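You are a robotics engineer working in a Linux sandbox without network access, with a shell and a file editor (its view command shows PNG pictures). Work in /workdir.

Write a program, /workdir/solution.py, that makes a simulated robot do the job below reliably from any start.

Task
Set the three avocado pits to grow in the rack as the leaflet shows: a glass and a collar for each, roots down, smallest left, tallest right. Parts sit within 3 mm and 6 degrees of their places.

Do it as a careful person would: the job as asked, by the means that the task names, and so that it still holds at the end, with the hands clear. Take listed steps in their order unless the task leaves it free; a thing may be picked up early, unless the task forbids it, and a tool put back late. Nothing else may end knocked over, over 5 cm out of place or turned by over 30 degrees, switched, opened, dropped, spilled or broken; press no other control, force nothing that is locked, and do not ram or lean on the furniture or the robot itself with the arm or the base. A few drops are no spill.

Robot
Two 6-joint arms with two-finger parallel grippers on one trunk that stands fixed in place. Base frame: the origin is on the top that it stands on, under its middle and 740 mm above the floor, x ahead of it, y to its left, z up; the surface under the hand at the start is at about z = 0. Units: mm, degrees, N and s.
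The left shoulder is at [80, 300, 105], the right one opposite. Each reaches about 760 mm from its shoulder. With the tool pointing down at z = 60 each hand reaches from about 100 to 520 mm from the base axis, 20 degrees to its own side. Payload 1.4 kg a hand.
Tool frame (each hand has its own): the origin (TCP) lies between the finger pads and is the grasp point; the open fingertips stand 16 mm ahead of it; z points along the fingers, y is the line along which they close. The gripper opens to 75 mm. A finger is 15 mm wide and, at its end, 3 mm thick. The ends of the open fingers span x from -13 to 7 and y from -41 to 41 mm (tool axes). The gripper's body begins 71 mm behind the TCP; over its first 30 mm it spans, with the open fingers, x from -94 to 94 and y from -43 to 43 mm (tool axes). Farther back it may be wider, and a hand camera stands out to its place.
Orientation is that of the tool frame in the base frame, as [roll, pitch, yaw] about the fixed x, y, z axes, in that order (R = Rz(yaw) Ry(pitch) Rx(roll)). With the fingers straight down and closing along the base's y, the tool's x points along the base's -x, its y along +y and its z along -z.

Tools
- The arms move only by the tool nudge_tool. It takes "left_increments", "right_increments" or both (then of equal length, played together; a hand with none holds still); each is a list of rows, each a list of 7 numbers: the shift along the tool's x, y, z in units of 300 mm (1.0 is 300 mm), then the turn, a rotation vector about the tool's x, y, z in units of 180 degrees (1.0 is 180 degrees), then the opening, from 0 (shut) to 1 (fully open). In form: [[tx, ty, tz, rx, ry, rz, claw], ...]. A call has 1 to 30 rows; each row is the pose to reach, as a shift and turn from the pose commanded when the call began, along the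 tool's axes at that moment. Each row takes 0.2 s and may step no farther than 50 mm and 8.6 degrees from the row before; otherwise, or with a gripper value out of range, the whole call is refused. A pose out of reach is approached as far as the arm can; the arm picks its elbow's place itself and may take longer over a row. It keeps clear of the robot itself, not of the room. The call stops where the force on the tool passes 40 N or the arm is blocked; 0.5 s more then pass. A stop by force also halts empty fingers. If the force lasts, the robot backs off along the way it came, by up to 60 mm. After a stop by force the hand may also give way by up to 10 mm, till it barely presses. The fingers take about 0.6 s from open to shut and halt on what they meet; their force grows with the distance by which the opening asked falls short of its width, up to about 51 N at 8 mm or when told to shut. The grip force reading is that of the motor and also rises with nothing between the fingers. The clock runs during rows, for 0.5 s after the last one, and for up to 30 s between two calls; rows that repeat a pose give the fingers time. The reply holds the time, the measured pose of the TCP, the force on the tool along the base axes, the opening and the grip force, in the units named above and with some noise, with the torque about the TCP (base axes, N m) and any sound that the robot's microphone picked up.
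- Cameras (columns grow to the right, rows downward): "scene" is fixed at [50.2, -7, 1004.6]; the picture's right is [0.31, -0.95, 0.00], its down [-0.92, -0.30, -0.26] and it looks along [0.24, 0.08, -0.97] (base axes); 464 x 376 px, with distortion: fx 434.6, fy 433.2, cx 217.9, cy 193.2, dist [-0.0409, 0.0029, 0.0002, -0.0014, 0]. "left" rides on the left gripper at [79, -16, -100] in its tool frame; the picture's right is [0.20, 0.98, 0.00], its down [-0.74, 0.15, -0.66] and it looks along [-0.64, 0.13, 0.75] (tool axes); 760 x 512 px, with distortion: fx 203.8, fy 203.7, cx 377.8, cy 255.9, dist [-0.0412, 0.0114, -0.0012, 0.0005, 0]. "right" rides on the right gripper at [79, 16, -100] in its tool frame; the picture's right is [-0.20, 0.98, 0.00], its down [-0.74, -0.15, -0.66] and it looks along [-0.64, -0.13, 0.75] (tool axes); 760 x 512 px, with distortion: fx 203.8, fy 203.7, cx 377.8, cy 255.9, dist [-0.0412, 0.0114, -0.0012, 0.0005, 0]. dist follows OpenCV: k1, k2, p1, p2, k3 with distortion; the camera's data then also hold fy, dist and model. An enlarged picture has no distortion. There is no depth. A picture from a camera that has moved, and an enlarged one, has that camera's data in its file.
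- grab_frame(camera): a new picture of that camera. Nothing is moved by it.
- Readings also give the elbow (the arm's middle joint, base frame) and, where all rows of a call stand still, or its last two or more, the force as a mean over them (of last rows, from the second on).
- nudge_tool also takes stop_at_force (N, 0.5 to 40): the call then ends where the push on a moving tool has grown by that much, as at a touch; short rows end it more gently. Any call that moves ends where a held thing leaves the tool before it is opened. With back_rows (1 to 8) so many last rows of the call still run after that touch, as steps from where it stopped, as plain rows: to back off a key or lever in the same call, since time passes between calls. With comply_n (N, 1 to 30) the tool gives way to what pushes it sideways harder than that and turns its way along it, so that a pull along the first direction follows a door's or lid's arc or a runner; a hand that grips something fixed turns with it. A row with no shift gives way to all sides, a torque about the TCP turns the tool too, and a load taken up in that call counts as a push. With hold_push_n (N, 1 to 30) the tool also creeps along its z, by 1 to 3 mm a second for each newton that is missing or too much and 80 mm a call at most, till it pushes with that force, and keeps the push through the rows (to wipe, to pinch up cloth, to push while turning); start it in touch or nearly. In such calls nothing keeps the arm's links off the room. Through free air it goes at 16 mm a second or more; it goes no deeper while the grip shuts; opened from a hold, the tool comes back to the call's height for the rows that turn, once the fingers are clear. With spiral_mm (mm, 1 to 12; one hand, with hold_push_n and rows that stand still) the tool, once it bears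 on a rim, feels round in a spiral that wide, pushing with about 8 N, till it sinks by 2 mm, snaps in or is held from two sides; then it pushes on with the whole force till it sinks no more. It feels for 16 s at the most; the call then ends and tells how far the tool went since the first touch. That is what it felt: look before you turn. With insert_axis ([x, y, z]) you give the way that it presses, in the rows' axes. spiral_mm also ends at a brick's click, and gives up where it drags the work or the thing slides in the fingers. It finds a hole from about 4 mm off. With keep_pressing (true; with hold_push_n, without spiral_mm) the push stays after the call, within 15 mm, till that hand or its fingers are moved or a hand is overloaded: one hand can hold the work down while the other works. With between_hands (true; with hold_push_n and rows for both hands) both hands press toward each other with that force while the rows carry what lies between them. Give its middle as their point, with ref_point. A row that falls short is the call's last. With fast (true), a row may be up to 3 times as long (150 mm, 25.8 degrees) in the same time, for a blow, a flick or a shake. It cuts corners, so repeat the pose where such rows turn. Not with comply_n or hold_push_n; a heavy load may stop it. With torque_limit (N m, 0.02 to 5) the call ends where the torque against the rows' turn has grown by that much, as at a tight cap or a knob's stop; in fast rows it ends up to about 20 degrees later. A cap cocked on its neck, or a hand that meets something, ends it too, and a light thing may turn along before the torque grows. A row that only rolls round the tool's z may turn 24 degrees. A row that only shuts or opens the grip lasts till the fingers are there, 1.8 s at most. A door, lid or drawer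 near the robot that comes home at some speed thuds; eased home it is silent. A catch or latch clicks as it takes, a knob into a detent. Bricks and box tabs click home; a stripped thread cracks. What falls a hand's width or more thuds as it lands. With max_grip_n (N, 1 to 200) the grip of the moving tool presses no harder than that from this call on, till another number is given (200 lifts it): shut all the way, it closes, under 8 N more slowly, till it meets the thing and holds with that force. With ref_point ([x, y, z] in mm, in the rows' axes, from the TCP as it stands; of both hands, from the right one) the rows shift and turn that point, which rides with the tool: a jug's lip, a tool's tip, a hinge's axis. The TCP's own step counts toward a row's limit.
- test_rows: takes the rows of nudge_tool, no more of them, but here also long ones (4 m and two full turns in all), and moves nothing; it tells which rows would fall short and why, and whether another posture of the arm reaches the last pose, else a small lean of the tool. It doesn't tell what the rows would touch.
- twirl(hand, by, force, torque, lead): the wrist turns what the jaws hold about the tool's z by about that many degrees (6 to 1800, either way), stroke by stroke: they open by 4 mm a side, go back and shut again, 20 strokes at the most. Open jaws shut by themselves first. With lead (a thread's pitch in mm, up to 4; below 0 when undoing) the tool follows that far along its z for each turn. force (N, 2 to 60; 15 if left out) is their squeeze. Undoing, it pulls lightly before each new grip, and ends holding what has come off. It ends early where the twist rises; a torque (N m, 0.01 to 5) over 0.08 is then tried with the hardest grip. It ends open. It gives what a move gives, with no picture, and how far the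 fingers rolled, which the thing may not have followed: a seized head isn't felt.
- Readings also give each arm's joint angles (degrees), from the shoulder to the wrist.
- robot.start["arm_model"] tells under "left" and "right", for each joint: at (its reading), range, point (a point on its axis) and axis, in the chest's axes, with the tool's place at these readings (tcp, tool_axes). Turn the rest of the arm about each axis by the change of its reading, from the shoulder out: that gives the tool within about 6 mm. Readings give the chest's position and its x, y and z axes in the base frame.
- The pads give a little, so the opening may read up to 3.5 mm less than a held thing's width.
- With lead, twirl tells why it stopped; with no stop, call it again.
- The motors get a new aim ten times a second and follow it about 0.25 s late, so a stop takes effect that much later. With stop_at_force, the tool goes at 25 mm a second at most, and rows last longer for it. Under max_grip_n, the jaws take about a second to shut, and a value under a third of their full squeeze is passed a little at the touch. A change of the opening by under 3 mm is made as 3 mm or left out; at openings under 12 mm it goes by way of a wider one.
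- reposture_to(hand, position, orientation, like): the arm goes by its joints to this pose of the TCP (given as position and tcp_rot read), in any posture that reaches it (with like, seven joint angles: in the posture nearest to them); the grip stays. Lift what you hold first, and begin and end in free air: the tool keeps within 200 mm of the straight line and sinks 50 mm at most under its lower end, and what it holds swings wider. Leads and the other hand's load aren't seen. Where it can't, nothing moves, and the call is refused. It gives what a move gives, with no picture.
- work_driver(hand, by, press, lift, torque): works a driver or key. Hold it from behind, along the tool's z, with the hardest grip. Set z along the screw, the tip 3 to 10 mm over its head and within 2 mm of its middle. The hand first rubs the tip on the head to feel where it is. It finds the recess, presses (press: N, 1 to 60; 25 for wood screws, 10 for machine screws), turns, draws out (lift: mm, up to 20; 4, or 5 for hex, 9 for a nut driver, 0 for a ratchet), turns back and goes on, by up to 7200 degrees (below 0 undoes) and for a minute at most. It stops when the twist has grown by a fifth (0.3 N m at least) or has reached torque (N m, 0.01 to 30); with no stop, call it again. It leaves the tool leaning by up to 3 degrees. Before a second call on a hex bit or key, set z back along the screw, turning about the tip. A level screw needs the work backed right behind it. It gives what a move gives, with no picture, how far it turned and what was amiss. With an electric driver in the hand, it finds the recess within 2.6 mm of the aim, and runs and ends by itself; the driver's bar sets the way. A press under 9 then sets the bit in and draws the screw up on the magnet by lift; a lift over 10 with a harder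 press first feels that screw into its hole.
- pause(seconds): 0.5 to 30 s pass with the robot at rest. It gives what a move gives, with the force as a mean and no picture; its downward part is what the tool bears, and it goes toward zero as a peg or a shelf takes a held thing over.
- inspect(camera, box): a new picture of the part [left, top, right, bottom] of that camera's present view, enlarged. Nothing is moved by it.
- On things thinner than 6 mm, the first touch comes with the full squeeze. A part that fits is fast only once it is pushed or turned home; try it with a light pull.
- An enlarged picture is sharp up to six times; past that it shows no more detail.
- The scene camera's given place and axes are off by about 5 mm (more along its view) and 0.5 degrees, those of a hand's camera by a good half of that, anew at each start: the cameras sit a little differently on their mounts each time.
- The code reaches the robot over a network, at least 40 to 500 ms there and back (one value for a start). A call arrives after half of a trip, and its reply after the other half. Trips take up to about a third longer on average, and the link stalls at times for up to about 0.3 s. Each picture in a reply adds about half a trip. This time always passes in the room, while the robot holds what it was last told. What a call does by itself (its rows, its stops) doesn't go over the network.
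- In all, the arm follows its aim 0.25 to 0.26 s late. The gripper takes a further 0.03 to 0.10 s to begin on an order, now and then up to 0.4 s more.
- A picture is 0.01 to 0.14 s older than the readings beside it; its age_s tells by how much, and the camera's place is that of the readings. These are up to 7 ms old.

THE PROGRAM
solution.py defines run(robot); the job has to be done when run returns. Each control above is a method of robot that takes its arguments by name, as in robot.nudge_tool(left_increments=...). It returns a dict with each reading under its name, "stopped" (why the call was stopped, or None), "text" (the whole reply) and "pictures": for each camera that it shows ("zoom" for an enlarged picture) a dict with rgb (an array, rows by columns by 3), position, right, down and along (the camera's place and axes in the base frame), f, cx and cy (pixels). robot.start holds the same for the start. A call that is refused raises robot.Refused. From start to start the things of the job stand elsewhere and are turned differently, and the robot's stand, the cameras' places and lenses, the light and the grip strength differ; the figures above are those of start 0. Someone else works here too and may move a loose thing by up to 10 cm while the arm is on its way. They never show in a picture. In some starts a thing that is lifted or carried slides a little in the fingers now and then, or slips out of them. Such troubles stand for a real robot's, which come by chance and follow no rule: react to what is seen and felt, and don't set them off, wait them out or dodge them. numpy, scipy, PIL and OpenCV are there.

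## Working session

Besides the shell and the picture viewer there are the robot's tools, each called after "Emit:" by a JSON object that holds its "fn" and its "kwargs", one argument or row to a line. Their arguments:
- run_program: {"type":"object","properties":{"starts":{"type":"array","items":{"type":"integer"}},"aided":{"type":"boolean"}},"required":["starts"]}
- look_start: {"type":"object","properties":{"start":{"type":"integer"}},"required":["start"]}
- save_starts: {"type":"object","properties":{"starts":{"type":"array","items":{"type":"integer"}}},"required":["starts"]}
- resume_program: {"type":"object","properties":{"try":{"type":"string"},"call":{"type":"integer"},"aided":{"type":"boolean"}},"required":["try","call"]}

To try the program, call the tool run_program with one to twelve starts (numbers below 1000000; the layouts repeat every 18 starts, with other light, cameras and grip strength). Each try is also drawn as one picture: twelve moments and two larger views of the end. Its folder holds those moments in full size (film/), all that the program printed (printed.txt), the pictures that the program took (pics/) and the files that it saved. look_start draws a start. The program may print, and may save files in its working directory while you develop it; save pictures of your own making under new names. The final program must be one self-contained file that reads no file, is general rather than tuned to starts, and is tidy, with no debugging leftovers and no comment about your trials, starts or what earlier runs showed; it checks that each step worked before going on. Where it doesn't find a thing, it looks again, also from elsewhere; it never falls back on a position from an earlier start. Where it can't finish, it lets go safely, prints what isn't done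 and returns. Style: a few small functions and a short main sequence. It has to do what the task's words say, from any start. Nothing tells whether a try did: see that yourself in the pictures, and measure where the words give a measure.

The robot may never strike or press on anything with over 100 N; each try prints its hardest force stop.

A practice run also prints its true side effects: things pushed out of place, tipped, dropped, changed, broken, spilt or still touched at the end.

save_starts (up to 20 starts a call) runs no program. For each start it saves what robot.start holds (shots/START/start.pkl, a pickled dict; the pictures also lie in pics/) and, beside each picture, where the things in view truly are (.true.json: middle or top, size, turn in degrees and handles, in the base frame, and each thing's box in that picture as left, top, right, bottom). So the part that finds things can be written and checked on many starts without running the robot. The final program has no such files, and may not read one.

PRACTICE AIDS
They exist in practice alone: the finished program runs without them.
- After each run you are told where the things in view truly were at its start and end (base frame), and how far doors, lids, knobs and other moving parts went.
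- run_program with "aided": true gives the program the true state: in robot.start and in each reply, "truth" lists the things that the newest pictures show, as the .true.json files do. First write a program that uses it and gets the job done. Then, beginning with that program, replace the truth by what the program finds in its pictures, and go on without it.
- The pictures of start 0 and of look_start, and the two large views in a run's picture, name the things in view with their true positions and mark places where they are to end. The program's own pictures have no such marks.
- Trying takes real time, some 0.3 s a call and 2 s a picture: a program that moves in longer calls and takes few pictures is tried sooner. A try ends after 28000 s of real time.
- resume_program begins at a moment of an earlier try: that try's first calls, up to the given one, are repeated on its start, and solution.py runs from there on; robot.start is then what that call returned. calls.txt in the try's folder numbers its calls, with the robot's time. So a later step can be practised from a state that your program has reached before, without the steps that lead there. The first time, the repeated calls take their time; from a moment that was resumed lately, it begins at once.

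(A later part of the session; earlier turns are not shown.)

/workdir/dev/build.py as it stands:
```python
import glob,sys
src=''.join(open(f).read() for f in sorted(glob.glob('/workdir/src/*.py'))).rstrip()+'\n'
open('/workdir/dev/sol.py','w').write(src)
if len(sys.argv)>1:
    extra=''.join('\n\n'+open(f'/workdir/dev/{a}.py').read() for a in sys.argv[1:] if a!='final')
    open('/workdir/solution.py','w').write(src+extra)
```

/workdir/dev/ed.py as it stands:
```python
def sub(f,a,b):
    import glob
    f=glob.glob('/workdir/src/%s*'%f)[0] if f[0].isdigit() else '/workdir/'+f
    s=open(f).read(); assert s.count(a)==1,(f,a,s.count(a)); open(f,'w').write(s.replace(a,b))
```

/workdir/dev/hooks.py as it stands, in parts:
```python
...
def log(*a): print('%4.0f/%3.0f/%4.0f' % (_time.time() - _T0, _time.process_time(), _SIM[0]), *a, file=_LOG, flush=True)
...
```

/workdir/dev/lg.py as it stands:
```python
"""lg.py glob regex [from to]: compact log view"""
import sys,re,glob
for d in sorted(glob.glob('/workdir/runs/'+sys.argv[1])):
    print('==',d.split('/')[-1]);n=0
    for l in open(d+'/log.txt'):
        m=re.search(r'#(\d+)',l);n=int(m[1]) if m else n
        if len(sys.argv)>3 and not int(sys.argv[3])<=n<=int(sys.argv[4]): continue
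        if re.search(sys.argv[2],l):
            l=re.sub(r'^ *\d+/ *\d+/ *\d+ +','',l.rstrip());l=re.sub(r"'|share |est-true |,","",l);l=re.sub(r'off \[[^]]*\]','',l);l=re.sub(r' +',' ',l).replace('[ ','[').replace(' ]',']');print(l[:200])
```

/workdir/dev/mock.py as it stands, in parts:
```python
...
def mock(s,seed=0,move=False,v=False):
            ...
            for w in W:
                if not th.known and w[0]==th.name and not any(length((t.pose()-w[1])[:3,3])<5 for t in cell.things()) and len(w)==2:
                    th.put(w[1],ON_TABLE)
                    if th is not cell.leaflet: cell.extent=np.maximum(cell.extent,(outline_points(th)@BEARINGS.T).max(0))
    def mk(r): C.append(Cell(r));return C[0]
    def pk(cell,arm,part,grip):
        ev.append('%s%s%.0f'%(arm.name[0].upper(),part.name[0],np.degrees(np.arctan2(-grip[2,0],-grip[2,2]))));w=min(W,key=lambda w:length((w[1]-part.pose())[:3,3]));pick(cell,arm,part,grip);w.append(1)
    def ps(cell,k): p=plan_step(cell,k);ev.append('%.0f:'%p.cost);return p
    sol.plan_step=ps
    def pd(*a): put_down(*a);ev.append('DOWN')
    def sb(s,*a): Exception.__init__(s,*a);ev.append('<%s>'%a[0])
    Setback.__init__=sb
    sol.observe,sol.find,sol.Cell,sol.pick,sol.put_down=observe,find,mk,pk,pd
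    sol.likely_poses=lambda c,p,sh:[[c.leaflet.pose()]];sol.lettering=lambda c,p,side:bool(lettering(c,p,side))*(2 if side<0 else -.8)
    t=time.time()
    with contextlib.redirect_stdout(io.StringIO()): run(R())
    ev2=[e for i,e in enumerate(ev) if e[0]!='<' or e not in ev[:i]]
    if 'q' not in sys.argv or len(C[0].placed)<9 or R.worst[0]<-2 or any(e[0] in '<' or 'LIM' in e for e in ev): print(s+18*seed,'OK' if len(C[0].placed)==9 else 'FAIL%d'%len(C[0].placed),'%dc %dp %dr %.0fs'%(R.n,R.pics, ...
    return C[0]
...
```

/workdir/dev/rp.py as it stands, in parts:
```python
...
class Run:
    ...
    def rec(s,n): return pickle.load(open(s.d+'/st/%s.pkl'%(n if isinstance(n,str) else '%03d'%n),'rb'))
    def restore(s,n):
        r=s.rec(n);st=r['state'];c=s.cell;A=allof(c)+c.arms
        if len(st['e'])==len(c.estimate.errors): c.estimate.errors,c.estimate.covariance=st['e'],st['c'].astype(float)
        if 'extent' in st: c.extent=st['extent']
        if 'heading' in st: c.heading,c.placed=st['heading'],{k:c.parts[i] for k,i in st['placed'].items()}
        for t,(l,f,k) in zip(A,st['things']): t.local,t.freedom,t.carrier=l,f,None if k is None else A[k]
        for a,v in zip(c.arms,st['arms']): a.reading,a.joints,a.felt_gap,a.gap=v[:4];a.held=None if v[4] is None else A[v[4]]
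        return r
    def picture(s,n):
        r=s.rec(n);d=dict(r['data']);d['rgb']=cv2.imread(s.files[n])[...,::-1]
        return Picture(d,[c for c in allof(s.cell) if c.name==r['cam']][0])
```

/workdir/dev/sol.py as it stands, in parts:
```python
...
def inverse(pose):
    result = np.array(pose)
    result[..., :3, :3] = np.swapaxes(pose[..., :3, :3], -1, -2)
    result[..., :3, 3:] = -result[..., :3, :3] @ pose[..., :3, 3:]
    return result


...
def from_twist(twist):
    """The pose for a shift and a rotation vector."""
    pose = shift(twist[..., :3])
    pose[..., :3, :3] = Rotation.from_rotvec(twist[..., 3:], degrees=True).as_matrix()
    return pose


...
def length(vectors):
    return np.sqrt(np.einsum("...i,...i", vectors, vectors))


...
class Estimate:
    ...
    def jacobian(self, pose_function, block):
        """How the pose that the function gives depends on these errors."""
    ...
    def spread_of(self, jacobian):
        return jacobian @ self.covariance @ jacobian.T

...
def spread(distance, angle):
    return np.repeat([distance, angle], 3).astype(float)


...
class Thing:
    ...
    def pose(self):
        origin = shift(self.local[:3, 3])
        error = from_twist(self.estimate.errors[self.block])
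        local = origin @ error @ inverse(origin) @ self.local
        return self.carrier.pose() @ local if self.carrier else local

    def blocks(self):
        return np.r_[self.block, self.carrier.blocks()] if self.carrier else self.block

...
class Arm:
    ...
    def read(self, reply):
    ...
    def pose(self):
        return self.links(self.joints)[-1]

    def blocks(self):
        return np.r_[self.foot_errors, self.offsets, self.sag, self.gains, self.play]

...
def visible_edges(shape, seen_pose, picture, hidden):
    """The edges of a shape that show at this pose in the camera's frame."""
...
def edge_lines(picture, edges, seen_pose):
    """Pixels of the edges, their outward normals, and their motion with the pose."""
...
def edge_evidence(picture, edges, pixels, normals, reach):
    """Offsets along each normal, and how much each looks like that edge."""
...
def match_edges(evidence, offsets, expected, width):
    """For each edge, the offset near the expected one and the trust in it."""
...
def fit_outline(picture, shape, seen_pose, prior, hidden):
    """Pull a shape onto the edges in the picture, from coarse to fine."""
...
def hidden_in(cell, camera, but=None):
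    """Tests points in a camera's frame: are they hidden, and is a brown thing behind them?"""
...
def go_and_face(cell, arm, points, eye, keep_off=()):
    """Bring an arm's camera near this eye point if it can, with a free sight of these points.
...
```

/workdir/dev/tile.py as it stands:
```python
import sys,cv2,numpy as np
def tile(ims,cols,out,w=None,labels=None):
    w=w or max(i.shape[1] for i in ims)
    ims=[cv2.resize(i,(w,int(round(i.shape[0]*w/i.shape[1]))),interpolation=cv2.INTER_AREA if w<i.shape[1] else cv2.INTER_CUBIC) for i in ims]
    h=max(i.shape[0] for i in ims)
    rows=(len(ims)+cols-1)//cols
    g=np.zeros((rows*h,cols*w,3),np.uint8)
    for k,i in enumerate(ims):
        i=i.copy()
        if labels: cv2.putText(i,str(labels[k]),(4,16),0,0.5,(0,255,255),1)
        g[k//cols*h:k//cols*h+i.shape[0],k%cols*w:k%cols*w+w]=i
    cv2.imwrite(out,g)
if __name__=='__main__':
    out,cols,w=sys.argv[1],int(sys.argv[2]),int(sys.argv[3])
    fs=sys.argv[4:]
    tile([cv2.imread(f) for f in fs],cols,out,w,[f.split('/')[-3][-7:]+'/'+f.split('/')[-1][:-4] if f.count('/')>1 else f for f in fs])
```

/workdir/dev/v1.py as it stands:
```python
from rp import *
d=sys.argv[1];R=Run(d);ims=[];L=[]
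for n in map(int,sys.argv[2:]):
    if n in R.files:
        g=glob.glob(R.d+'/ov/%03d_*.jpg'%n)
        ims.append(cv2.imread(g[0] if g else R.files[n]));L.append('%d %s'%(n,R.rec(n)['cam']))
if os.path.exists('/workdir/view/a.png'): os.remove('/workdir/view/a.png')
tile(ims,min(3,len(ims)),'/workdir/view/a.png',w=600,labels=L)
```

View /workdir/view/a.png

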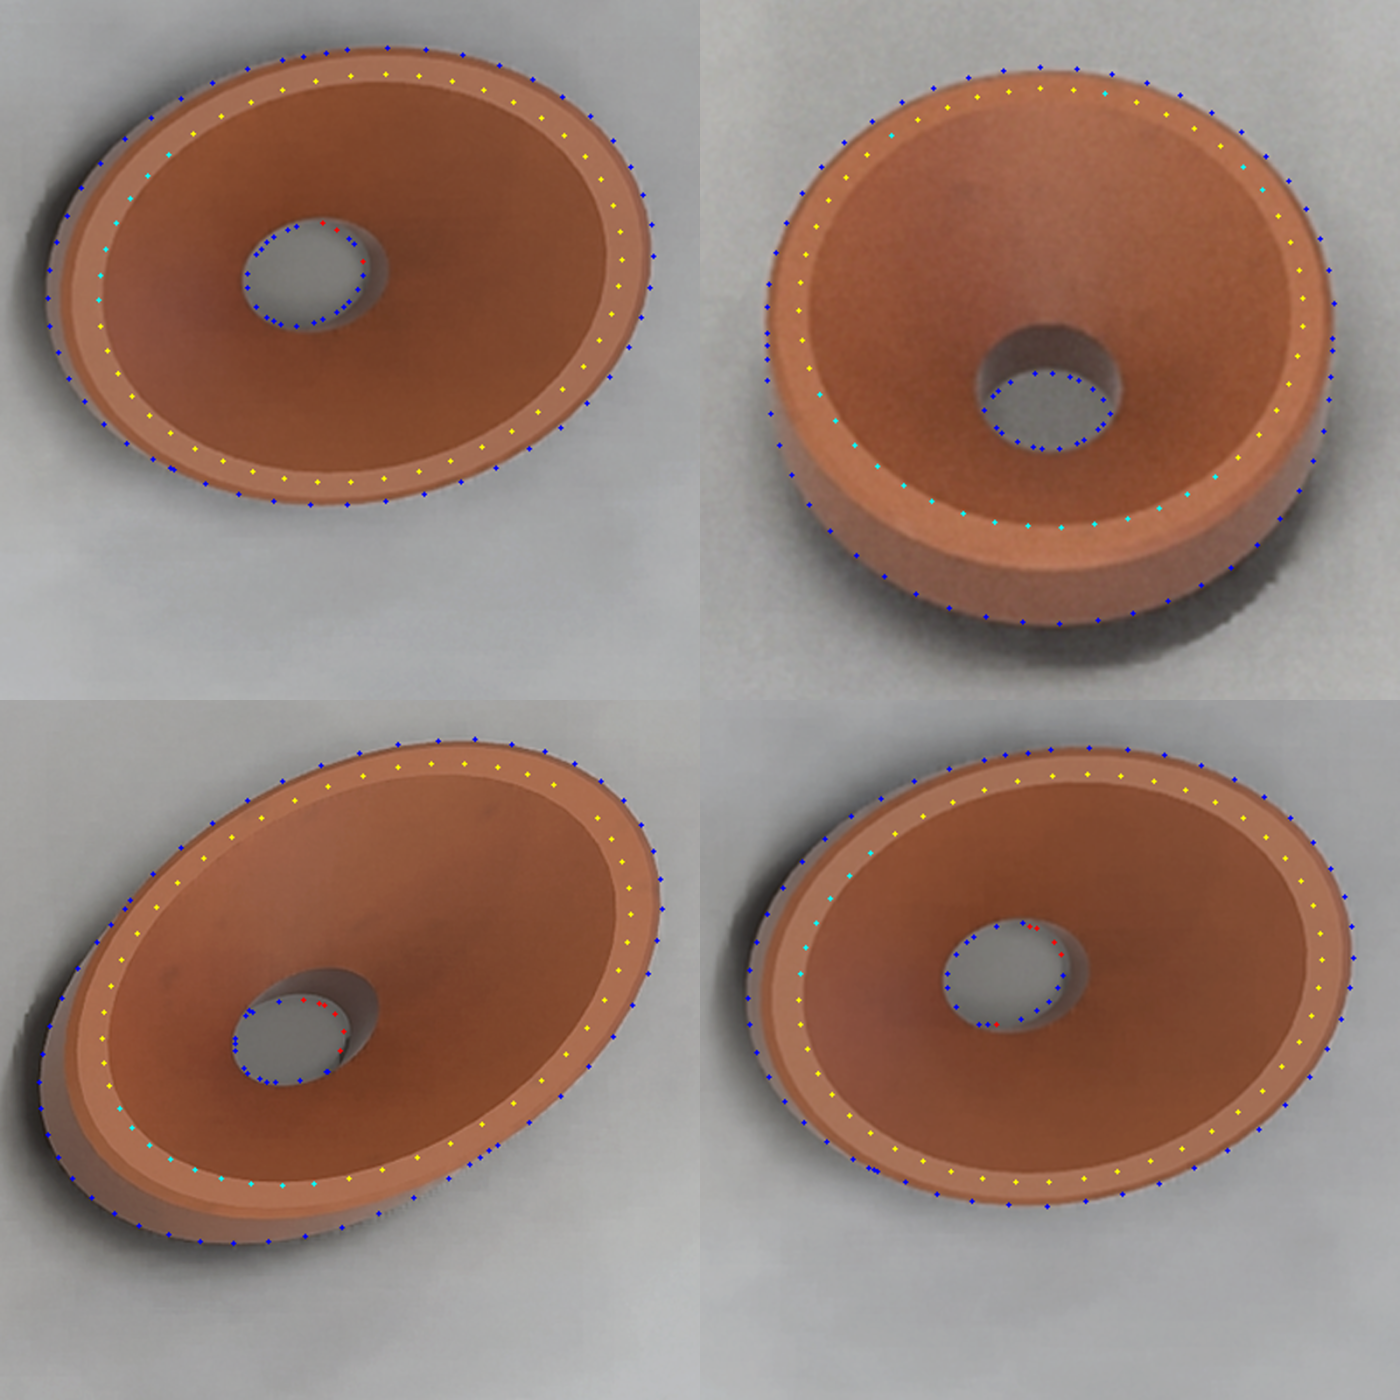

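```bash
cd /workdir/dev && cat > e.py <<'E'
from ed import sub
sub('20','''    profile = [(6.5, 4), (6.5, 0), (15.3, 0), (16.3, 10), (26, 10), (27, 11), (27, 23), (26, 24),
               (24, 24), (6.5, 8), (6.5, 4)]''','''    profile = [(7, 4), (7, 0), (15.3, 0), (16.3, 10), (26, 10), (27, 11), (27, 23), (26, 24),
               (23, 24), (7, 8), (7, 4)]''')
E
python3 e.py; python3 build.py
cat > t5.py <<'E'
"""residual (mm, outward) per profile point for a kind: t5.py kind runs..."""
from rp import *
import re
kind=sys.argv[1];rows=[]
for d in sys.argv[2:]:
    R=Run(d);c=R.cell
    for m in re.finditer(r'#(\d+) (\w) ([a-z ]+?)(\d+) share \[.(\d\.\d+)',open(R.d+'/log.txt').read()):
        n=int(m[1])
        if kind not in m[3] or float(m[5])<.7 or n not in R.files or R.rec(n)['cam'][0]!=m[2]: continue
        R.restore(n);th=c.parts[int(m[4])]
        if not th.known: continue
        pic=R.picture(n);h=hidden_in(c,pic.camera,th);P=inverse(pic.camera.pose())@th.pose()
        if pic.focal[0]/length(P[:3,3])<2: continue
        J=c.estimate.jacobian(lambda:inverse(pic.camera.pose())@th.pose(),np.union1d(pic.camera.blocks(),th.blocks()))
        f=fit_outline(pic,th.shape,P,2*c.estimate.spread_of(J)+np.diag(spread(1,.5)**2),h)
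        if f.share<.7 or f.count<70: continue
        P=P@from_twist(f.offset);e=visible_edges(th.shape,P,pic,h);px,nr,Jc=edge_lines(pic,e,P);k=length(Jc[:,:3])
        o,ev=edge_evidence(pic,e,px,nr,4+1.5*k.mean());r,t=match_edges(ev,o,np.zeros(len(px)),max(1.2,.5*k.mean()))
        for p,a,b in zip(e.points,r/k,t): rows.append((round(length(p[:2]),1),round(p[2],1),a,b,m[2]=='s'))
A=np.array(rows)
for key in sorted({tuple(r[:2]) for r in A},key=lambda k:k[1]):
    s=(A[:,0]==key[0])&(A[:,1]==key[1])
    if s.sum()>25: print('r %.1f z %.1f'%key,' | '.join('n %4d found %.2f res %5.2f'%(q.sum(),(A[q,3]>.45).mean(),np.median(A[q&(A[:,3]>.45),2])) for q in (s&(A[:,4]==0),s&(A[:,4]==1))))
E
python3 -W ignore t5.py collar 014_start17 014_start3 $(cd ../runs; ls -d 012* 013*)
```

```text
Traceback (most recent call last):
  File "/workdir/dev/t5.py", line 6, in <module>
    R=Run(d);c=R.cell
  File "/workdir/dev/rp.py", line 10, in __init__
    s.d='/workdir/runs/'+d;s.start=pickle.load(open(s.d+'/st/start.pkl','rb'));s.cell=Cell(s)
                                               ~~~~^^^^^^^^^^^^^^^^^^^^^^^^^^
FileNotFoundError: [Errno 2] No such file or directory: '/workdir/runs/013_start1/st/start.pkl'
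```

```bash
cd /workdir/dev && ls ../runs | tr '\n' ' '; python3 -W ignore t5.py collar 014_start17 014_start3 $(cd ../runs; ls -d 012*)
```

```text
002_start1 003_start0 004_start0 005_start0 005_start17 006_start0 006_start17 007_start0 008_start0 009_start1 009_start17 009_start2 010_start1 010_start17 010_start2 010_start3 011_start2 012_start1 012_start17 012_start3 012_start5 013_start1 013_start17 014_start1 014_start17 014_start3 014_start5 r 7.0 z 0.0 n   87 found 0.64 res  0.05 | n    0 found nan res   nan
r 15.3 z 0.0 n  348 found 0.99 res  0.01 | n    0 found nan res   nan
r 7.0 z 8.0 n   36 found 1.00 res  0.12 | n    0 found nan res   nan
r 26.0 z 10.0 n  135 found 0.96 res -0.13 | n    0 found nan res   nan
r 26.5 z 10.5 n   46 found 0.96 res -0.23 | n    0 found nan res   nan
r 27.0 z 11.0 n  426 found 0.99 res -0.08 | n    0 found nan res   nan
r 27.0 z 12.2 n   56 found 0.96 res -0.01 | n    0 found nan res   nan
r 27.0 z 14.6 n   51 found 0.94 res  0.00 | n    0 found nan res   nan
r 27.0 z 17.0 n   46 found 0.98 res -0.04 | n    0 found nan res   nan
r 27.0 z 19.4 n   43 found 1.00 res -0.02 | n    0 found nan res   nan
r 27.0 z 21.8 n   42 found 0.98 res  0.10 | n    0 found nan res   nan
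r 27.0 z 23.0 n  255 found 1.00 res -0.05 | n    0 found nan res   nan
r 26.5 z 23.5 n   29 found 0.97 res -0.04 | n    0 found nan res   nan
r 26.0 z 24.0 n  619 found 0.97 res -0.03 | n    0 found nan res   nan
r 23.0 z 24.0 n 1520 found 0.93 res -0.03 | n    0 found nan res   nan
```

```bash
cd /workdir/dev && sed -i 's/<2: continue/<1.2: continue/' t5.py; for k in split budding leafy; do echo $k; python3 -W ignore t5.py $k 014_start17 014_start3 014_start1 $(cd ../runs; ls -d 012*); done
```

```text
split
r 8.8 z 18.5 n   30 found 1.00 res -0.18 | n    0 found nan res   nan
budding
r 1.3 z -63.5 n   35 found 0.97 res -0.18 | n    0 found nan res   nan
r 1.3 z -61.6 n   27 found 0.85 res  0.01 | n    4 found 1.00 res  0.01
r 1.4 z -57.8 n   29 found 1.00 res  0.04 | n    4 found 0.75 res  0.18
r 1.5 z -54.0 n   33 found 1.00 res -0.06 | n    4 found 0.50 res  0.07
r 1.6 z -50.2 n   34 found 1.00 res  0.07 | n    4 found 1.00 res  0.05
r 1.7 z -46.4 n   34 found 0.94 res  0.04 | n    4 found 1.00 res  0.01
r 1.8 z -42.6 n   34 found 0.91 res  0.05 | n    4 found 0.75 res -0.42
r 1.9 z -38.8 n   32 found 0.97 res  0.05 | n    4 found 0.75 res -0.29
r 2.0 z -35.0 n   28 found 1.00 res  0.07 | n    0 found nan res   nan
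r 12.3 z -17.3 n   70 found 0.99 res -0.03 | n    0 found nan res   nan
r 16.8 z -11.0 n   54 found 0.93 res  0.06 | n    4 found 1.00 res  0.30
r 17.1 z -9.8 n   23 found 0.91 res  0.17 | n    3 found 0.67 res -0.25
r 17.6 z -7.5 n   22 found 0.86 res  0.13 | n    4 found 0.50 res -0.40
r 18.4 z -4.0 n   26 found 1.00 res -0.12 | n    4 found 0.50 res  0.50
r 17.7 z 1.2 n   24 found 1.00 res  0.12 | n    4 found 1.00 res  0.08
r 17.3 z 4.3 n   31 found 1.00 res -0.01 | n    4 found 1.00 res  0.03
r 16.9 z 5.3 n   27 found 1.00 res  0.02 | n    2 found 1.00 res  0.27
r 16.1 z 7.2 n   24 found 1.00 res  0.03 | n    2 found 1.00 res -0.05
r 15.2 z 9.1 n   27 found 1.00 res  0.08 | n    4 found 1.00 res  0.18
r 14.0 z 12.0 n   60 found 1.00 res -0.02 | n    6 found 1.00 res  0.29
r 12.0 z 14.4 n   23 found 1.00 res  0.01 | n    4 found 1.00 res  0.35
r 8.8 z 18.5 n   82 found 1.00 res -0.07 | n   19 found 1.00 res  0.12
r 1.9 z 28.2 n   26 found 1.00 res -0.03 | n    4 found 1.00 res -0.02
r 1.9 z 30.7 n   27 found 1.00 res  0.02 | n    4 found 1.00 res -0.00
r 1.8 z 33.2 n   22 found 1.00 res -0.02 | n    4 found 1.00 res  0.01
r 1.8 z 35.6 n   30 found 1.00 res -0.01 | n    4 found 1.00 res  0.05
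r 1.8 z 38.1 n   30 found 1.00 res  0.05 | n    4 found 1.00 res  0.04
r 1.7 z 44.3 n   57 found 1.00 res -0.06 | n    4 found 1.00 res -0.23
leafy
```

```bash
cd /workdir/dev && cat > e.py <<'E'
from ed import sub
sub('dev/mock.py',"    sol.plan_step=ps\n","""    sol.plan_step=ps
    def gf(cell,arm,*a):
        n=R.n;go_and_face(cell,arm,*a)
        if n==R.n: ev.append('STAY'+arm.name[0])
    sol.go_and_face=gf
""")
E
python3 e.py; cat mm.sh; tail -12 mock.py; time bash mm.sh '[1,17]'
```

```text
cd /workdir/dev; python3 build.py; export OMP_NUM_THREADS=1 OPENBLAS_NUM_THREADS=1
python3 mock.py "list($1)[::2]" $2 $3 > /tmp/m1 2>&1 & python3 mock.py "list($1)[1::2]" $2 $3 > /tmp/m2 2>&1; wait; sort -n /tmp/m1 /tmp/m2
    def pd(*a): put_down(*a);ev.append('DOWN')
    def sb(s,*a): Exception.__init__(s,*a);ev.append('<%s>'%a[0])
    Setback.__init__=sb
    sol.observe,sol.find,sol.Cell,sol.pick,sol.put_down=observe,find,mk,pk,pd
    sol.likely_poses=lambda c,p,sh:[[c.leaflet.pose()]];sol.lettering=lambda c,p,side:bool(lettering(c,p,side))*(2 if side<0 else -.8)
    t=time.time()
    with contextlib.redirect_stdout(io.StringIO()): run(R())
    ev2=[e for i,e in enumerate(ev) if e[0]!='<' or e not in ev[:i]]
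    if 'q' not in sys.argv or len(C[0].placed)<9 or R.worst[0]<-2 or any(e[0] in '<' or 'LIM' in e for e in ev): print(s+18*seed,'OK' if len(C[0].placed)==9 else 'FAIL%d'%len(C[0].placed),'%dc %dp %dr %.0fs'%(R.n,R.pics,R.rows,time.time()-t),*R.worst,__import__('re').sub(r'\d+: .[gc]\d+ (?=\d)','',' '.join(ev2)).replace(': ',':'),flush=True)
    return C[0]
if __name__=='__main__':
    for s in eval(sys.argv[1]): mock(s%18,s//18,'move' in sys.argv,'v' in sys.argv)
1 OK 155c 273p 1375r 26s 0 let_go 8 12:Lg40 STAYr 22:Lc24 STAYr 22:Rs75 41:Rb105 DOWN 21:Lb75 42:Rl90 DOWN 22:Ll75 STAYr
17 OK 149c 241p 1234r 24s 1 let_go 6 22:Rs75 50:Rb-105 DOWN 23:Rb75 26:Rl82
real	0m26.450s
user	0m49.404s
sys	0m1.061s
```

```bash
cd /workdir && python3 dev/build.py hooks
```

```text
(no output)
```

Emit:
{"fn": "run_program", "kwargs": {
  "starts": [17,1,5,3],
  "aided": true
}}

```text
start 17: the program ran to its end; ended at 1034 s after 940 calls; force stops 0; side effects: none; picture: runs/015_start17/film.png
truly, at the start (base frame, mm): sprouting rack middle [287.0, -28.0, 41.0], turned -86.0 degrees; tall glass middle [398.0, 63.0, 45.0], turned -11.0 degrees; pit collar middle [140.0, 36.0, 12.0], turned -158.0 degrees; tall glass middle [327.0, 206.0, 45.0], turned 164.0 degrees; pit collar middle [163.0, 178.0, 12.0], turned -65.0 degrees; tall glass middle [418.0, 251.0, 45.0], turned -157.0 degrees; pit collar middle [298.0, 286.0, 12.0], turned -102.0 degrees; split avocado pit middle [249.0, -216.0, 17.0], turned -8.0 degrees; budding avocado pit middle [158.0, -217.0, 17.0], turned -8.0 degrees; leafy avocado pit middle [357.0, -270.0, 17.0], turned 41.0 degrees; cup lid middle [382.0, 370.0, 11.0], turned -90.0 degrees; red cup middle [292.0, 374.0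, 23.0], turned -90.0 degrees; purple cup middle [382.0, 463.0, 23.0], turned -90.0 degrees; white cup middle [292.0, 463.0, 23.0], turned -90.0 degrees; cup lid middle [202.0, 366.0, 11.0], turned -90.0 degrees; yellow cup middle [382.0, 552.0, 23.0], turned -90.0 degrees
truly, at the end (base frame, mm): sprouting rack middle [287.0, -28.0, 41.0], turned -86.0 degrees; tall glass middle [292.0, -105.0, 65.0], turned -29.0 degrees; pit collar middle [289.0, -29.0, 113.0], turned 138.0 degrees; tall glass middle [282.0, 49.0, 65.0], turned 141.0 degrees; pit collar middle [293.0, -106.0, 113.0], turned -109.0 degrees; tall glass middle [288.0, -29.0, 65.0], turned 166.0 degrees; pit collar middle [282.0, 49.0, 113.0], turned -96.0 degrees; split avocado pit middle [281.0, 49.0, 120.0], turned 76.0 degrees; budding avocado pit middle [289.0, -28.0, 123.0], turned -41.0 degrees; leafy avocado pit middle [357.0, -270.0, 17.0], turned 41.0 degrees
Setback: the split pit doesn't sit in its place.
Setback: the right arm fell short: stopped in row 3 (right hand): the held thing left the tool; the commanded pose is now the measured one.
Setback: the budding pit isn't in the fingers.
Setback: the budding pit isn't in the fingers.
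Setback: the budding pit isn't in the fingers.
Setback: the budding pit doesn't sit in its place.
Setback: the budding pit doesn't sit in its place.
Setback: the budding pit doesn't sit in its place.
Not in place: budding pit, leafy pit

start 1: the program ran to its end; ended at 613 s after 590 calls; force stops 0; side effects: none; picture: runs/015_start1/film.png
truly, at the start (base frame, mm): sprouting rack middle [266.0, -173.0, 41.0], turned 164.0 degrees; tall glass middle [292.0, 34.0, 45.0], turned -26.0 degrees; pit collar middle [195.0, -28.0, 12.0], turned -8.0 degrees; tall glass middle [434.0, -49.0, 45.0], turned 59.0 degrees; pit collar middle [339.0, 144.0, 12.0], turned -95.0 degrees; tall glass middle [524.0, 66.0, 45.0], turned -102.0 degrees; pit collar middle [419.0, 50.0, 12.0], turned 16.0 degrees; split avocado pit middle [328.0, -347.0, 17.0], turned -13.0 degrees; budding avocado pit middle [244.0, -427.0, 17.0], turned 21.0 degrees; leafy avocado pit middle [436.0, -388.0, 17.0], turned 41.0 degrees; purple cup middle [432.0, 313.0, 23.0], turned -90.0 degrees; white cup middle [342.0, 313.0, 23.0], turned -90.0 degrees; red cup middle [342.0, 224.0, 23.0], turned -90.0 degrees; cup lid middle [432.0, 220.0, 11.0], turned -90.0 degrees; yellow cup middle [432.0, 402.0, 23.0], turned -90.0 degrees; green cup middle [342.0, 402.0, 23.0], turned -90.0 degrees
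truly, at the end (base frame, mm): sprouting rack middle [266.0, -173.0, 41.0], turned 164.0 degrees; tall glass middle [266.0, -173.0, 65.0], turned -62.0 degrees; pit collar middle [265.0, -173.0, 113.0], turned -134.0 degrees; tall glass middle [341.0, -195.0, 65.0], turned 54.0 degrees; pit collar middle [191.0, -151.0, 113.0], turned -90.0 degrees; tall glass middle [192.0, -151.0, 65.0], turned -138.0 degrees; pit collar middle [341.0, -195.0, 113.0], turned -11.0 degrees; split avocado pit middle [342.0, -195.0, 120.0], turned 54.0 degrees; budding avocado pit middle [265.0, -173.0, 123.0], turned -96.0 degrees; leafy avocado pit middle [191.0, -151.0, 141.0], turned -96.0 degrees; white cup middle [342.0, 313.0, 23.0], turned -90.0 degrees
All parts are in place.

start 5: the program ran to its end; ended at 751 s after 631 calls; force stops 0; side effects: none; picture: runs/015_start5/film.png
truly, at the start (base frame, mm): sprouting rack middle [307.0, -237.0, 41.0], turned -168.0 degrees; tall glass middle [314.0, -51.0, 45.0], turned -118.0 degrees; pit collar middle [221.0, -5.0, 12.0], turned -83.0 degrees; tall glass middle [404.0, 48.0, 45.0], turned -123.0 degrees; pit collar middle [209.0, 138.0, 12.0], turned 8.0 degrees; tall glass middle [491.0, 144.0, 45.0], turned 121.0 degrees; pit collar middle [315.0, 128.0, 12.0], turned 166.0 degrees; split avocado pit middle [297.0, -369.0, 17.0], turned 9.0 degrees; budding avocado pit middle [208.0, -387.0, 17.0], turned 0.0 degrees; leafy avocado pit middle [430.0, -456.0, 17.0], turned 29.0 degrees; purple cup middle [432.0, 313.0, 23.0], turned -90.0 degrees; white cup middle [342.0, 313.0, 23.0], turned -90.0 degrees; red cup middle [342.0, 224.0, 23.0], turned -90.0 degrees; cup lid middle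 [432.0, 220.0, 11.0], turned -90.0 degrees; yellow cup middle [432.0, 402.0, 23.0], turned -90.0 degrees; green cup middle [342.0, 402.0, 23.0], turned -90.0 degrees
truly, at the end (base frame, mm): sprouting rack middle [307.0, -237.0, 41.0], turned -168.0 degrees; tall glass middle [384.0, -222.0, 65.0], turned -163.0 degrees; pit collar middle [383.0, -222.0, 113.0], turned -160.0 degrees; tall glass middle [306.0, -237.0, 65.0], turned -164.0 degrees; pit collar middle [230.0, -254.0, 113.0], turned -82.0 degrees; tall glass middle [230.0, -253.0, 65.0], turned 34.0 degrees; pit collar middle [307.0, -237.0, 113.0], turned 108.0 degrees; split avocado pit middle [383.0, -222.0, 120.0], turned -20.0 degrees; budding avocado pit middle [307.0, -237.0, 123.0], turned -23.0 degrees; leafy avocado pit middle [230.0, -254.0, 141.0], turned -91.0 degrees; white cup middle [342.0, 313.0, 23.0], turned -90.0 degrees
Setback: the budding pit doesn't sit in its place.
Setback: the budding pit doesn't sit in its place.
Setback: the budding pit doesn't sit in its place.
All parts are in place.

start 3: the program ran to its end; ended at 679 s after 571 calls; force stops 0; side effects: none; picture: runs/015_start3/film.png
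truly, at the start (base frame, mm): sprouting rack middle [281.0, -113.0, 41.0], turned -149.0 degrees; tall glass middle [313.0, 103.0, 45.0], turned 25.0 degrees; pit collar middle [123.0, 45.0, 12.0], turned -176.0 degrees; tall glass middle [445.0, 63.0, 45.0], turned -103.0 degrees; pit collar middle [131.0, 157.0, 12.0], turned -80.0 degrees; tall glass middle [381.0, 34.0, 45.0], turned 8.0 degrees; pit collar middle [456.0, 161.0, 12.0], turned -150.0 degrees; split avocado pit middle [360.0, -332.0, 17.0], turned -2.0 degrees; budding avocado pit middle [255.0, -323.0, 17.0], turned 49.0 degrees; leafy avocado pit middle [455.0, -327.0, 17.0], turned 50.0 degrees; red cup middle [342.0, 274.0, 23.0], turned -90.0 degrees; cup lid middle [432.0, 270.0, 11.0], turned -90.0 degrees; purple cup middle [432.0, 363.0, 23.0], turned -90.0 degrees; white cup middle [342.0, 363.0, 23.0], turned -90.0 degrees; yellow cup middle [432.0, 452.0, 23.0], turned -90.0 degrees; cup lid middle [252.0, 266.0, 11.0], turned -90.0 degrees
truly, at the end (base frame, mm): sprouting rack middle [281.0, -112.0, 41.0], turned -149.0 degrees; tall glass middle [349.0, -73.0, 65.0], turned 23.0 degrees; pit collar middle [281.0, -112.0, 113.0], turned 113.0 degrees; tall glass middle [282.0, -112.0, 65.0], turned -71.0 degrees; pit collar middle [215.0, -152.0, 113.0], turned -148.0 degrees; tall glass middle [215.0, -153.0, 65.0], turned 21.0 degrees; pit collar middle [349.0, -73.0, 113.0], turned 136.0 degrees; split avocado pit middle [349.0, -74.0, 120.0], turned 71.0 degrees; budding avocado pit middle [281.0, -112.0, 123.0], turned 25.0 degrees; leafy avocado pit middle [215.0, -153.0, 141.0], turned -46.0 degrees
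Setback: the leafy pit isn't where it was.
Setback: the budding pit doesn't sit in its place.
All parts are in place.
```

```bash
cd /workdir; python3 dev/lg.py '015*' 'PICK.*pit|CHECK.*pit|SETBACK|CRASH|END' | cut -c1-170
```

```text
== 015_start1
PICK #416 right split pit lean 75 [326.5 -363.6 17.8]
CHECK #461 split pit True [-0.5 0.3 0.4] [2.8 -6.2 0.7] tilt 4.2/1
PICK #464 right budding pit lean 105 [250. -442.8 17.4]
PICK #490 left budding pit lean 75 [322.3 35.3 17.7]
CHECK #531 budding pit True [0.2 0.2 0.1] [4.2 -5.6 0.4] tilt 1.6/1
PICK #532 right leafy pit lean 105 [442.3 -385.5 17.7]
PICK #554 left leafy pit lean 75 [271.9 18.8 17.7]
CHECK #586 leafy pit True [-0.6 0.9 0.2] [4.3 -6.7 -1.2] tilt 0.6/1
END [(tall 0) (pit c 0) (tall 0) (pit c 0) (tall 0) (pit c 0) (split 1) (buddi 1) (leafy 1)]
== 015_start17
PICK #346 right split pit lean 67 [248.3 -222.7 17.7]
CHECK #395 split pit False [1.2 0.4 0.4] [1.2 5.2 0.6] tilt 5.6/11
SETBACK #395 the split pit doesnt sit in its place
PICK #398 left split pit lean 67 [282.2 54.5 133.2]
CHECK #443 split pit True [0.7 -0. 0.3] [0.1 6.3 0.6] tilt 3.7/4
PICK #444 right budding pit lean -105 [158.5 -221.5 17.8]
SETBACK #504 the right arm fell short: stopped in row 3 (right hand): the held thing left the tool; the commanded pose is now the measured one
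SETBACK #504 the budding pit isnt in the fingers
SETBACK #507 a pose is out of the right arms reach
PICK #517 right budding pit lean -105 [157.4 -222.8 17.7]
SETBACK #576 the budding pit isnt in the fingers
SETBACK #580 a pose is out of the right arms reach
PICK #590 right budding pit lean -105 [157.3 -224. 17.8]
SETBACK #649 the budding pit isnt in the fingers
SETBACK #652 a pose is out of the right arms reach
PICK #662 right budding pit lean -105 [164. -239. 17.7]
SETBACK #721 the budding pit isnt in the fingers
SETBACK #724 a pose is out of the right arms reach
PICK #734 right budding pit lean -75 [183.3 -258.6 17.7]
PICK #758 right budding pit lean 75 [197.1 -226.3 17.7]
CHECK #832 budding pit False [-0.4 0.1 -0.1] [1.3 6.6 0.2] tilt 6.3/6
SETBACK #832 the budding pit doesnt sit in its place
PICK #835 right budding pit lean 67 [288.8 -21.5 132.7]
CHECK #889 budding pit False [0.5 0.5 -0.4] [1.2 6.9 -0.2] tilt 8.1/8
SETBACK #889 the budding pit doesnt sit in its place
PICK #892 left budding pit lean 60 [289.2 -22.3 132.3]
CHECK #935 budding pit False [1. 1.8 -0.] [1.7 6.5 0.2] tilt 7.1/7
SETBACK #935 the budding pit doesnt sit in its place
END [(tall 0) (pit c 0) (tall 0) (pit c 0) (tall 0) (pit c 0) (split 4) (buddi 7)]
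== 015_start3
PICK #316 right split pit lean 82 [358.7 -342.5 17.6]
CHECK #358 split pit True [-0.2 0.7 0.3] [1.8 2.4 0.2] tilt 1.7/4
SETBACK #361 the leafy pit isnt where it was
PICK #374 right budding pit lean 90 [262.2 -329.8 17.7]
PICK #393 right budding pit lean 67 [324.9 -324.2 17.7]
CHECK #449 budding pit False [-0.3 -0.5 0.] [2.2 1.3 0.1] tilt 4.8/5
SETBACK #449 the budding pit doesnt sit in its place
PICK #452 left budding pit lean 75 [283.9 -110. 132.7]
CHECK #492 budding pit True [-0.3 -1. -0.] [2.4 1.9 0.] tilt 3.0/3
PICK #493 right leafy pit lean 105 [458.3 -317.8 17.6]
PICK #515 left leafy pit lean 82 [279.7 58.6 17.7]
CHECK #567 leafy pit True [-0.2 0.5 0.3] [2.3 2.1 -1.2] tilt 1.2/4
END [(tall 0) (pit c 0) (tall 0) (pit c 0) (tall 0) (pit c 0) (split 4) (buddi 3) (leafy 4)]
== 015_start5
PICK #313 right split pit lean 75 [294. -384.8 17.7]
CHECK #352 split pit True [-0.2 0.1 -0.] [-2.6 -1.5 0.2] tilt 1.2/2
PICK #356 right budding pit lean 105 [203.9 -399.3 17.7]
PICK #375 left budding pit lean 75 [287.4 -53.2 17.7]
CHECK #418 budding pit False [-0.5 -0.2 -0.3] [-1.9 -2.7 -0.1] tilt 5.4/6
SETBACK #418 the budding pit doesnt sit in its place
PICK #421 left budding pit lean 75 [304.4 -239.2 132.4]
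CHECK #466 budding pit False [0.3 -0.2 -0.3] [-2. -2.4 -0.] tilt 8.2/9
SETBACK #466 the budding pit doesnt sit in its place
PICK #469 left budding pit lean 75 [303.6 -239.5 132.5]
CHECK #518 budding pit False [0. -0.4 -0.3] [-2.7 -2.2 0.1] tilt 8.9/9
SETBACK #518 the budding pit doesnt sit in its place
PICK #521 left budding pit lean 67 [303.8 -239.3 132.5]
CHECK #562 budding pit True [-0.6 -0.3 -0.1] [-2.2 -2. 0.1] tilt 2.7/3
PICK #563 right leafy pit lean 105 [432.4 -450.5 17.7]
PICK #588 left leafy pit lean 75 [353.3 2.2 17.7]
CHECK #627 leafy pit True [0.2 0.6 0.2] [-2.5 -2.7 -1.3] tilt 0.8/3
END [(tall 0) (pit c 0) (tall 0) (pit c 0) (tall 0) (pit c 0) (split 2) (buddi 3) (leafy 3)]
```

```bash
cd /workdir && python3 dev/lg.py '015_start17' '.' 444 508 | cut -c1-150 | awk 'NR<22 || NR>62'; cd dev; python3 v1.py 015_start17 $(python3 lg.py 015_start17 'r budding' 444 580 | grep -o '^#[0-9]*' | tr -d '#' | head -6)
```

```text
== 015_start17
#444 s rack [0.99] n 178 [1.1 5.9 0.] tilt 0.3/0
#444 s budding pit7 [1.00] n 57 [4.5 4.2 0.8] tilt 90.0/90
#444 s leafy pit8 [0.66 0.62 0.63] n 32 [6.4 8.5 0.5] tilt 90.2/90
STEP #444 7 rack [287.9 -22.] -85.0
PICK #444 right budding pit lean -105 [158.5 -221.5 17.8]
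#445 l travel 15 at [316. 304.9 470.] err [-1.1 -1.6 2.6] F [-0.4 -0.4 -2.3] gap 50.2
#446 r travel 22 at [168.6 -201.4 89.3] err [1.3 0.1 1.3] F [-0.1 -0.8 -0.5] gap 58.4
#447 s rack [0.98] n 183 [1.1 5.9 0.] tilt 0.3/0
#447 s budding pit7 [1.00] n 40 [4.4 4.2 0.7] tilt 89.9/90
#447 s leafy pit8 [0.00] n 0 [6.3 8.5 0.5] tilt 90.2/90
#448 r leafy pit8 [0.99] n 126 [6.4 8.3 0.4] tilt 89.9/90
#449 s leafy pit8 [0.00] n 0 [6.4 8.3 0.4] tilt 89.9/90
#450 r budding pit7 [1.00] n 105 [4.4 4.1 0.7] tilt 89.9/90
#451 r glide 4 at [163.6 -208.7 60.9] err [-0.7 0.1 2.1] F [0.7 0.7 -0.6] gap 58.4
#452 r budding pit7 [1.00] n 104 [4.4 4.1 0.7] tilt 89.9/90
#453 {right hand out of reach approached as far as the arm can: "row 2 (row 2: the arm would meet the robots body; short by 4.0 mm and 0.0 degrees)"}
#453 r glide 4 at [162.6 -212.1 43.9] err [1.7 3.5 13.2] F [0.5 -0.3 1.4] gap 58.4
#454 {right hand out of reach approached as far as the arm can: "row 1 (row 1: the arm would meet the robots body; short by 8.0 mm and 0.0 degrees)"}
#454 r glide 2 at [162.6 -212.3 43.3] err [1.2 2.2 8.6] F [0. 0.2 0.3] gap 58.4
#455 {right hand out of reach approached as far as the arm can: "row 1 (row 1: the arm would meet the robots body; short by 9.0 mm and 0.0 degrees)"}
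#476 {right hand out of reach approached as far as the arm can: "row 1 (row 1: the arm would meet the robots body; short by 9.0 mm and 0.0 degrees)"}
#476 r glide 2 at [162.6 -212.6 43.2] err [1.2 2.1 8.7] F [-0.2 0.3 0.] gap 58.4
#477 {right hand out of reach approached as far as the arm can: "row 1 (row 1: the arm would meet the robots body; short by 10.0 mm and 0.0 degrees)"}
#477 r glide 2 at [162.6 -212.6 43.2] err [1.1 2.1 8.7] F [-0.1 0.6 -0.6] gap 58.4
#478 {right hand out of reach approached as far as the arm can: "row 1 (row 1: the arm would meet the robots body; short by 9.0 mm and 0.0 degrees)"}
#478 r glide 3 at [162.6 -212.6 43.2] err [2.4 4.4 18.3] F [-0.3 -0.4 0.2] gap 58.4
#479 {right hand out of reach approached as far as the arm can: "row 1 (row 1: the arm would meet the robots body; short by 13.0 mm and 0.0 degrees)"}
#479 r glide 2 at [162.6 -212.6 43.2] err [1.7 3.1 12.8] F [-0.4 -0.3 0.3] gap 58.4
#480 {right hand out of reach approached as far as the arm can: "row 1 (row 1: the arm would meet the robots body; short by 11.0 mm and 0.0 degrees)"}
#480 r glide 2 at [162.6 -212.6 43.2] err [1.7 3.1 12.8] F [-0.4 -0.2 -0.1] gap 58.4
#481 {right hand out of reach approached as far as the arm can: "row 1 (row 1: the arm would meet the robots body; short by 13.0 mm and 0.0 degrees)"}
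#481 r glide 2 at [162.6 -212.6 43.2] err [1.7 3.1 12.8] F [0.8 -0.3 -0.3] gap 58.4
#482 {right hand out of reach approached as far as the arm can: "row 1 (row 1: the arm would meet the robots body; short by 13.0 mm and 0.0 degrees)"}
#482 r glide 2 at [162.6 -212.6 43.2] err [1.7 3.1 12.8] F [-0.5 -0.4 0.] gap 58.4
#483 {right hand out of reach approached as far as the arm can: "row 1 (row 1: the arm would meet the robots body; short by 14.0 mm and 0.0 degrees)"}
#483 r glide 2 at [162.6 -212.6 43.2] err [1.7 3.1 12.8] F [-0.7 -0.1 1.5] gap 58.4
#484 {right hand out of reach approached as far as the arm can: "row 1 (row 1: the arm would meet the robots body; short by 13.0 mm and 0.0 degrees)"}
#484 r glide 2 at [162.6 -212.6 43.2] err [1.7 3.1 12.8] F [-0.8 0.1 0.] gap 58.4
#485 {right hand out of reach approached as far as the arm can: "row 1 (row 1: the arm would meet the robots body; short by 13.0 mm and 0.0 degrees)"}
#485 r glide 2 at [162.6 -212.6 43.2] err [1.7 3.1 12.8] F [-0.6 0. 0.4] gap 58.4
#486 {right hand out of reach approached as far as the arm can: "row 1 (row 1: the arm would meet the robots body; short by 14.0 mm and 0.0 degrees)"}
#486 r glide 2 at [162.6 -212.6 43.2] err [1.7 3.1 12.8] F [-0.9 -0.1 0.2] gap 58.4
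#487 {right hand out of reach approached as far as the arm can: "row 1 (row 1: the arm would meet the robots body; short by 12.0 mm and 0.0 degrees)"}
#487 r glide 2 at [162.6 -212.6 43.2] err [1.7 3.1 12.8] F [-0.3 -0.3 -0.5] gap 58.4
#488 {right hand out of reach approached as far as the arm can: "row 1 (row 1: the arm would meet the robots body; short by 14.0 mm and 0.0 degrees)"}
#488 r glide 2 at [162.6 -212.6 43.2] err [1.7 3.1 12.8] F [-0.3 -0.9 0.7] gap 58.4
#489 {right hand out of reach approached as far as the arm can: "row 1 (row 1: the arm would meet the robots body; short by 13.0 mm and 0.0 degrees)"}
#489 r glide 2 at [162.6 -212.6 43.1] err [1.7 3.1 12.7] F [-0.4 -0.7 0.4] gap 58.4
#490 {right hand out of reach approached as far as the arm can: "row 1 (row 1: the arm would meet the robots body; short by 13.0 mm and 0.0 degrees)"}
#490 r glide 2 at [162.6 -212.6 43.1] err [1.7 3. 12.7] F [0.1 0.6 0.1] gap 58.4
#491 {right hand out of reach approached as far as the arm can: "row 1 (row 1: the arm would meet the robots body; short by 12.0 mm and 0.0 degrees)"}
#491 r glide 2 at [162.6 -212.6 43.1] err [1.7 3. 12.7] F [0.4 0. 0.] gap 58.4
#492 {right hand out of reach approached as far as the arm can: "row 1 (row 1: the arm would meet the robots body; short by 13.0 mm and 0.0 degrees)"}
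#492 r glide 2 at [162.6 -212.6 43.1] err [1.7 3. 12.7] F [-1.7 0.8 -0.5] gap 58.4
#493 {right hand out of reach approached as far as the arm can: "row 1 (row 1: the arm would meet the robots body; short by 14.0 mm and 0.0 degrees)"}
#493 r glide 2 at [162.6 -212.6 43.1] err [1.7 3. 12.7] F [-0.2 -0.2 0.2] gap 58.4
#494 {right hand out of reach approached as far as the arm can: "row 1 (row 1: the arm would meet the robots body; short by 14.0 mm and 0.0 degrees)"}
#494 r glide 2 at [162.6 -212.6 43.1] err [1.7 3. 12.7] F [-0.3 0.2 0.5] gap 58.4
#495 {right hand out of reach approached as far as the arm can: "row 1 (row 1: the arm would meet the robots body; short by 13.0 mm and 0.0 degrees)"}
#495 r glide 2 at [162.6 -212.6 43.1] err [1.7 3. 12.7] F [0.1 0.5 0.1] gap 58.4
#496 {right hand out of reach approached as far as the arm can: "row 1 (row 1: the arm would meet the robots body; short by 13.0 mm and 0.0 degrees)"}
#496 r glide 2 at [162.6 -212.6 43.1] err [1.7 3. 12.7] F [-0.7 0.7 0.5] gap 58.4
#497 {right hand out of reach approached as far as the arm can: "row 1 (row 1: the arm would meet the robots body; short by 13.0 mm and 0.0 degrees)"}
#497 r glide 2 at [162.6 -212.6 43.1] err [1.7 3. 12.7] F [0.7 0.1 1.] gap 58.4
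#498 {right hand out of reach approached as far as the arm can: "row 1 (row 1: the arm would meet the robots body; short by 13.0 mm and 0.0 degrees)"}
#498 r glide 2 at [162.6 -212.6 43.1] err [1.7 3. 12.7] F [-0.2 -0.6 -0.3] gap 58.4
#499 {right hand out of reach approached as far as the arm can: "row 1 (row 1: the arm would meet the robots body; short by 13.0 mm and 0.0 degrees)"}
#499 r glide 2 at [162.6 -212.6 43.1] err [1.7 3. 12.7] F [-0.1 0.9 -0.1] gap 58.4
#500 {right hand out of reach approached as far as the arm can: "row 1 (row 1: the arm would meet the robots body; short by 15.0 mm and 0.0 degrees)"}
#500 r glide 2 at [162.6 -212.6 43.1] err [1.7 3. 12.7] F [0.3 -0.5 -0.4] gap 58.4
#501 {right hand out of reach approached as far as the arm can: "row 1 (row 1: the arm would meet the robots body; short by 14.0 mm and 0.0 degrees)"}
#501 r glide 2 at [162.6 -212.6 43.1] err [1.7 3. 12.7] F [-0.3 -0.3 0.1] gap 58.4
#502 {right hand out of reach approached as far as the arm can: "row 1 (row 1: the arm would meet the robots body; short by 13.0 mm and 0.0 degrees)"}
#502 r glide 2 at [162.6 -212.6 43.1] err [1.7 3. 12.7] F [-0.1 0.8 -0.7] gap 58.4
#503 r pick 5 at [163.1 -212.8 42.6] err [0.5 -0.2 -0.5] F [0.8 0.5 0.4] gap 29.6 {max_grip_n: 15}
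#504 {stopped: stopped in row 3 (right hand): the held thing left the tool; the commanded pose is now the measured one stopped in row 3 (right hand): 
#504 r glide 6 at [163.3 -212.2 70.] err [-0.1 0.8 -32.7] F [-0.1 -0.8 -1.5] gap 21.4
SETBACK #504 the right arm fell short: stopped in row 3 (right hand): the held thing left the tool; the commanded pose is now the measured one
SETBACK #504 the budding pit isnt in the fingers
#505 r empty_hand 5 at [163.2 -212.3 69.9] err [-0.1 0. -0.1] F [0.5 0.8 -0.3] gap 75.0
#506 r glide 4 at [161.5 -212.9 98.8] err [-1.7 -0.5 -1.1] F [0.7 -0.7 0.1] gap 75.0
#507 r glide 4 at [163. -212.6 128.3] err [1.6 0.3 -0.5] F [-0.7 0.9 -0.6] gap 75.0
SETBACK #507 a pose is out of the right arms reach
#508 r travel 19 at [319.5 -294.7 478.5] err [0.4 -0.9 0.7] F [0.3 0.2 -1.2] gap 75.0
```

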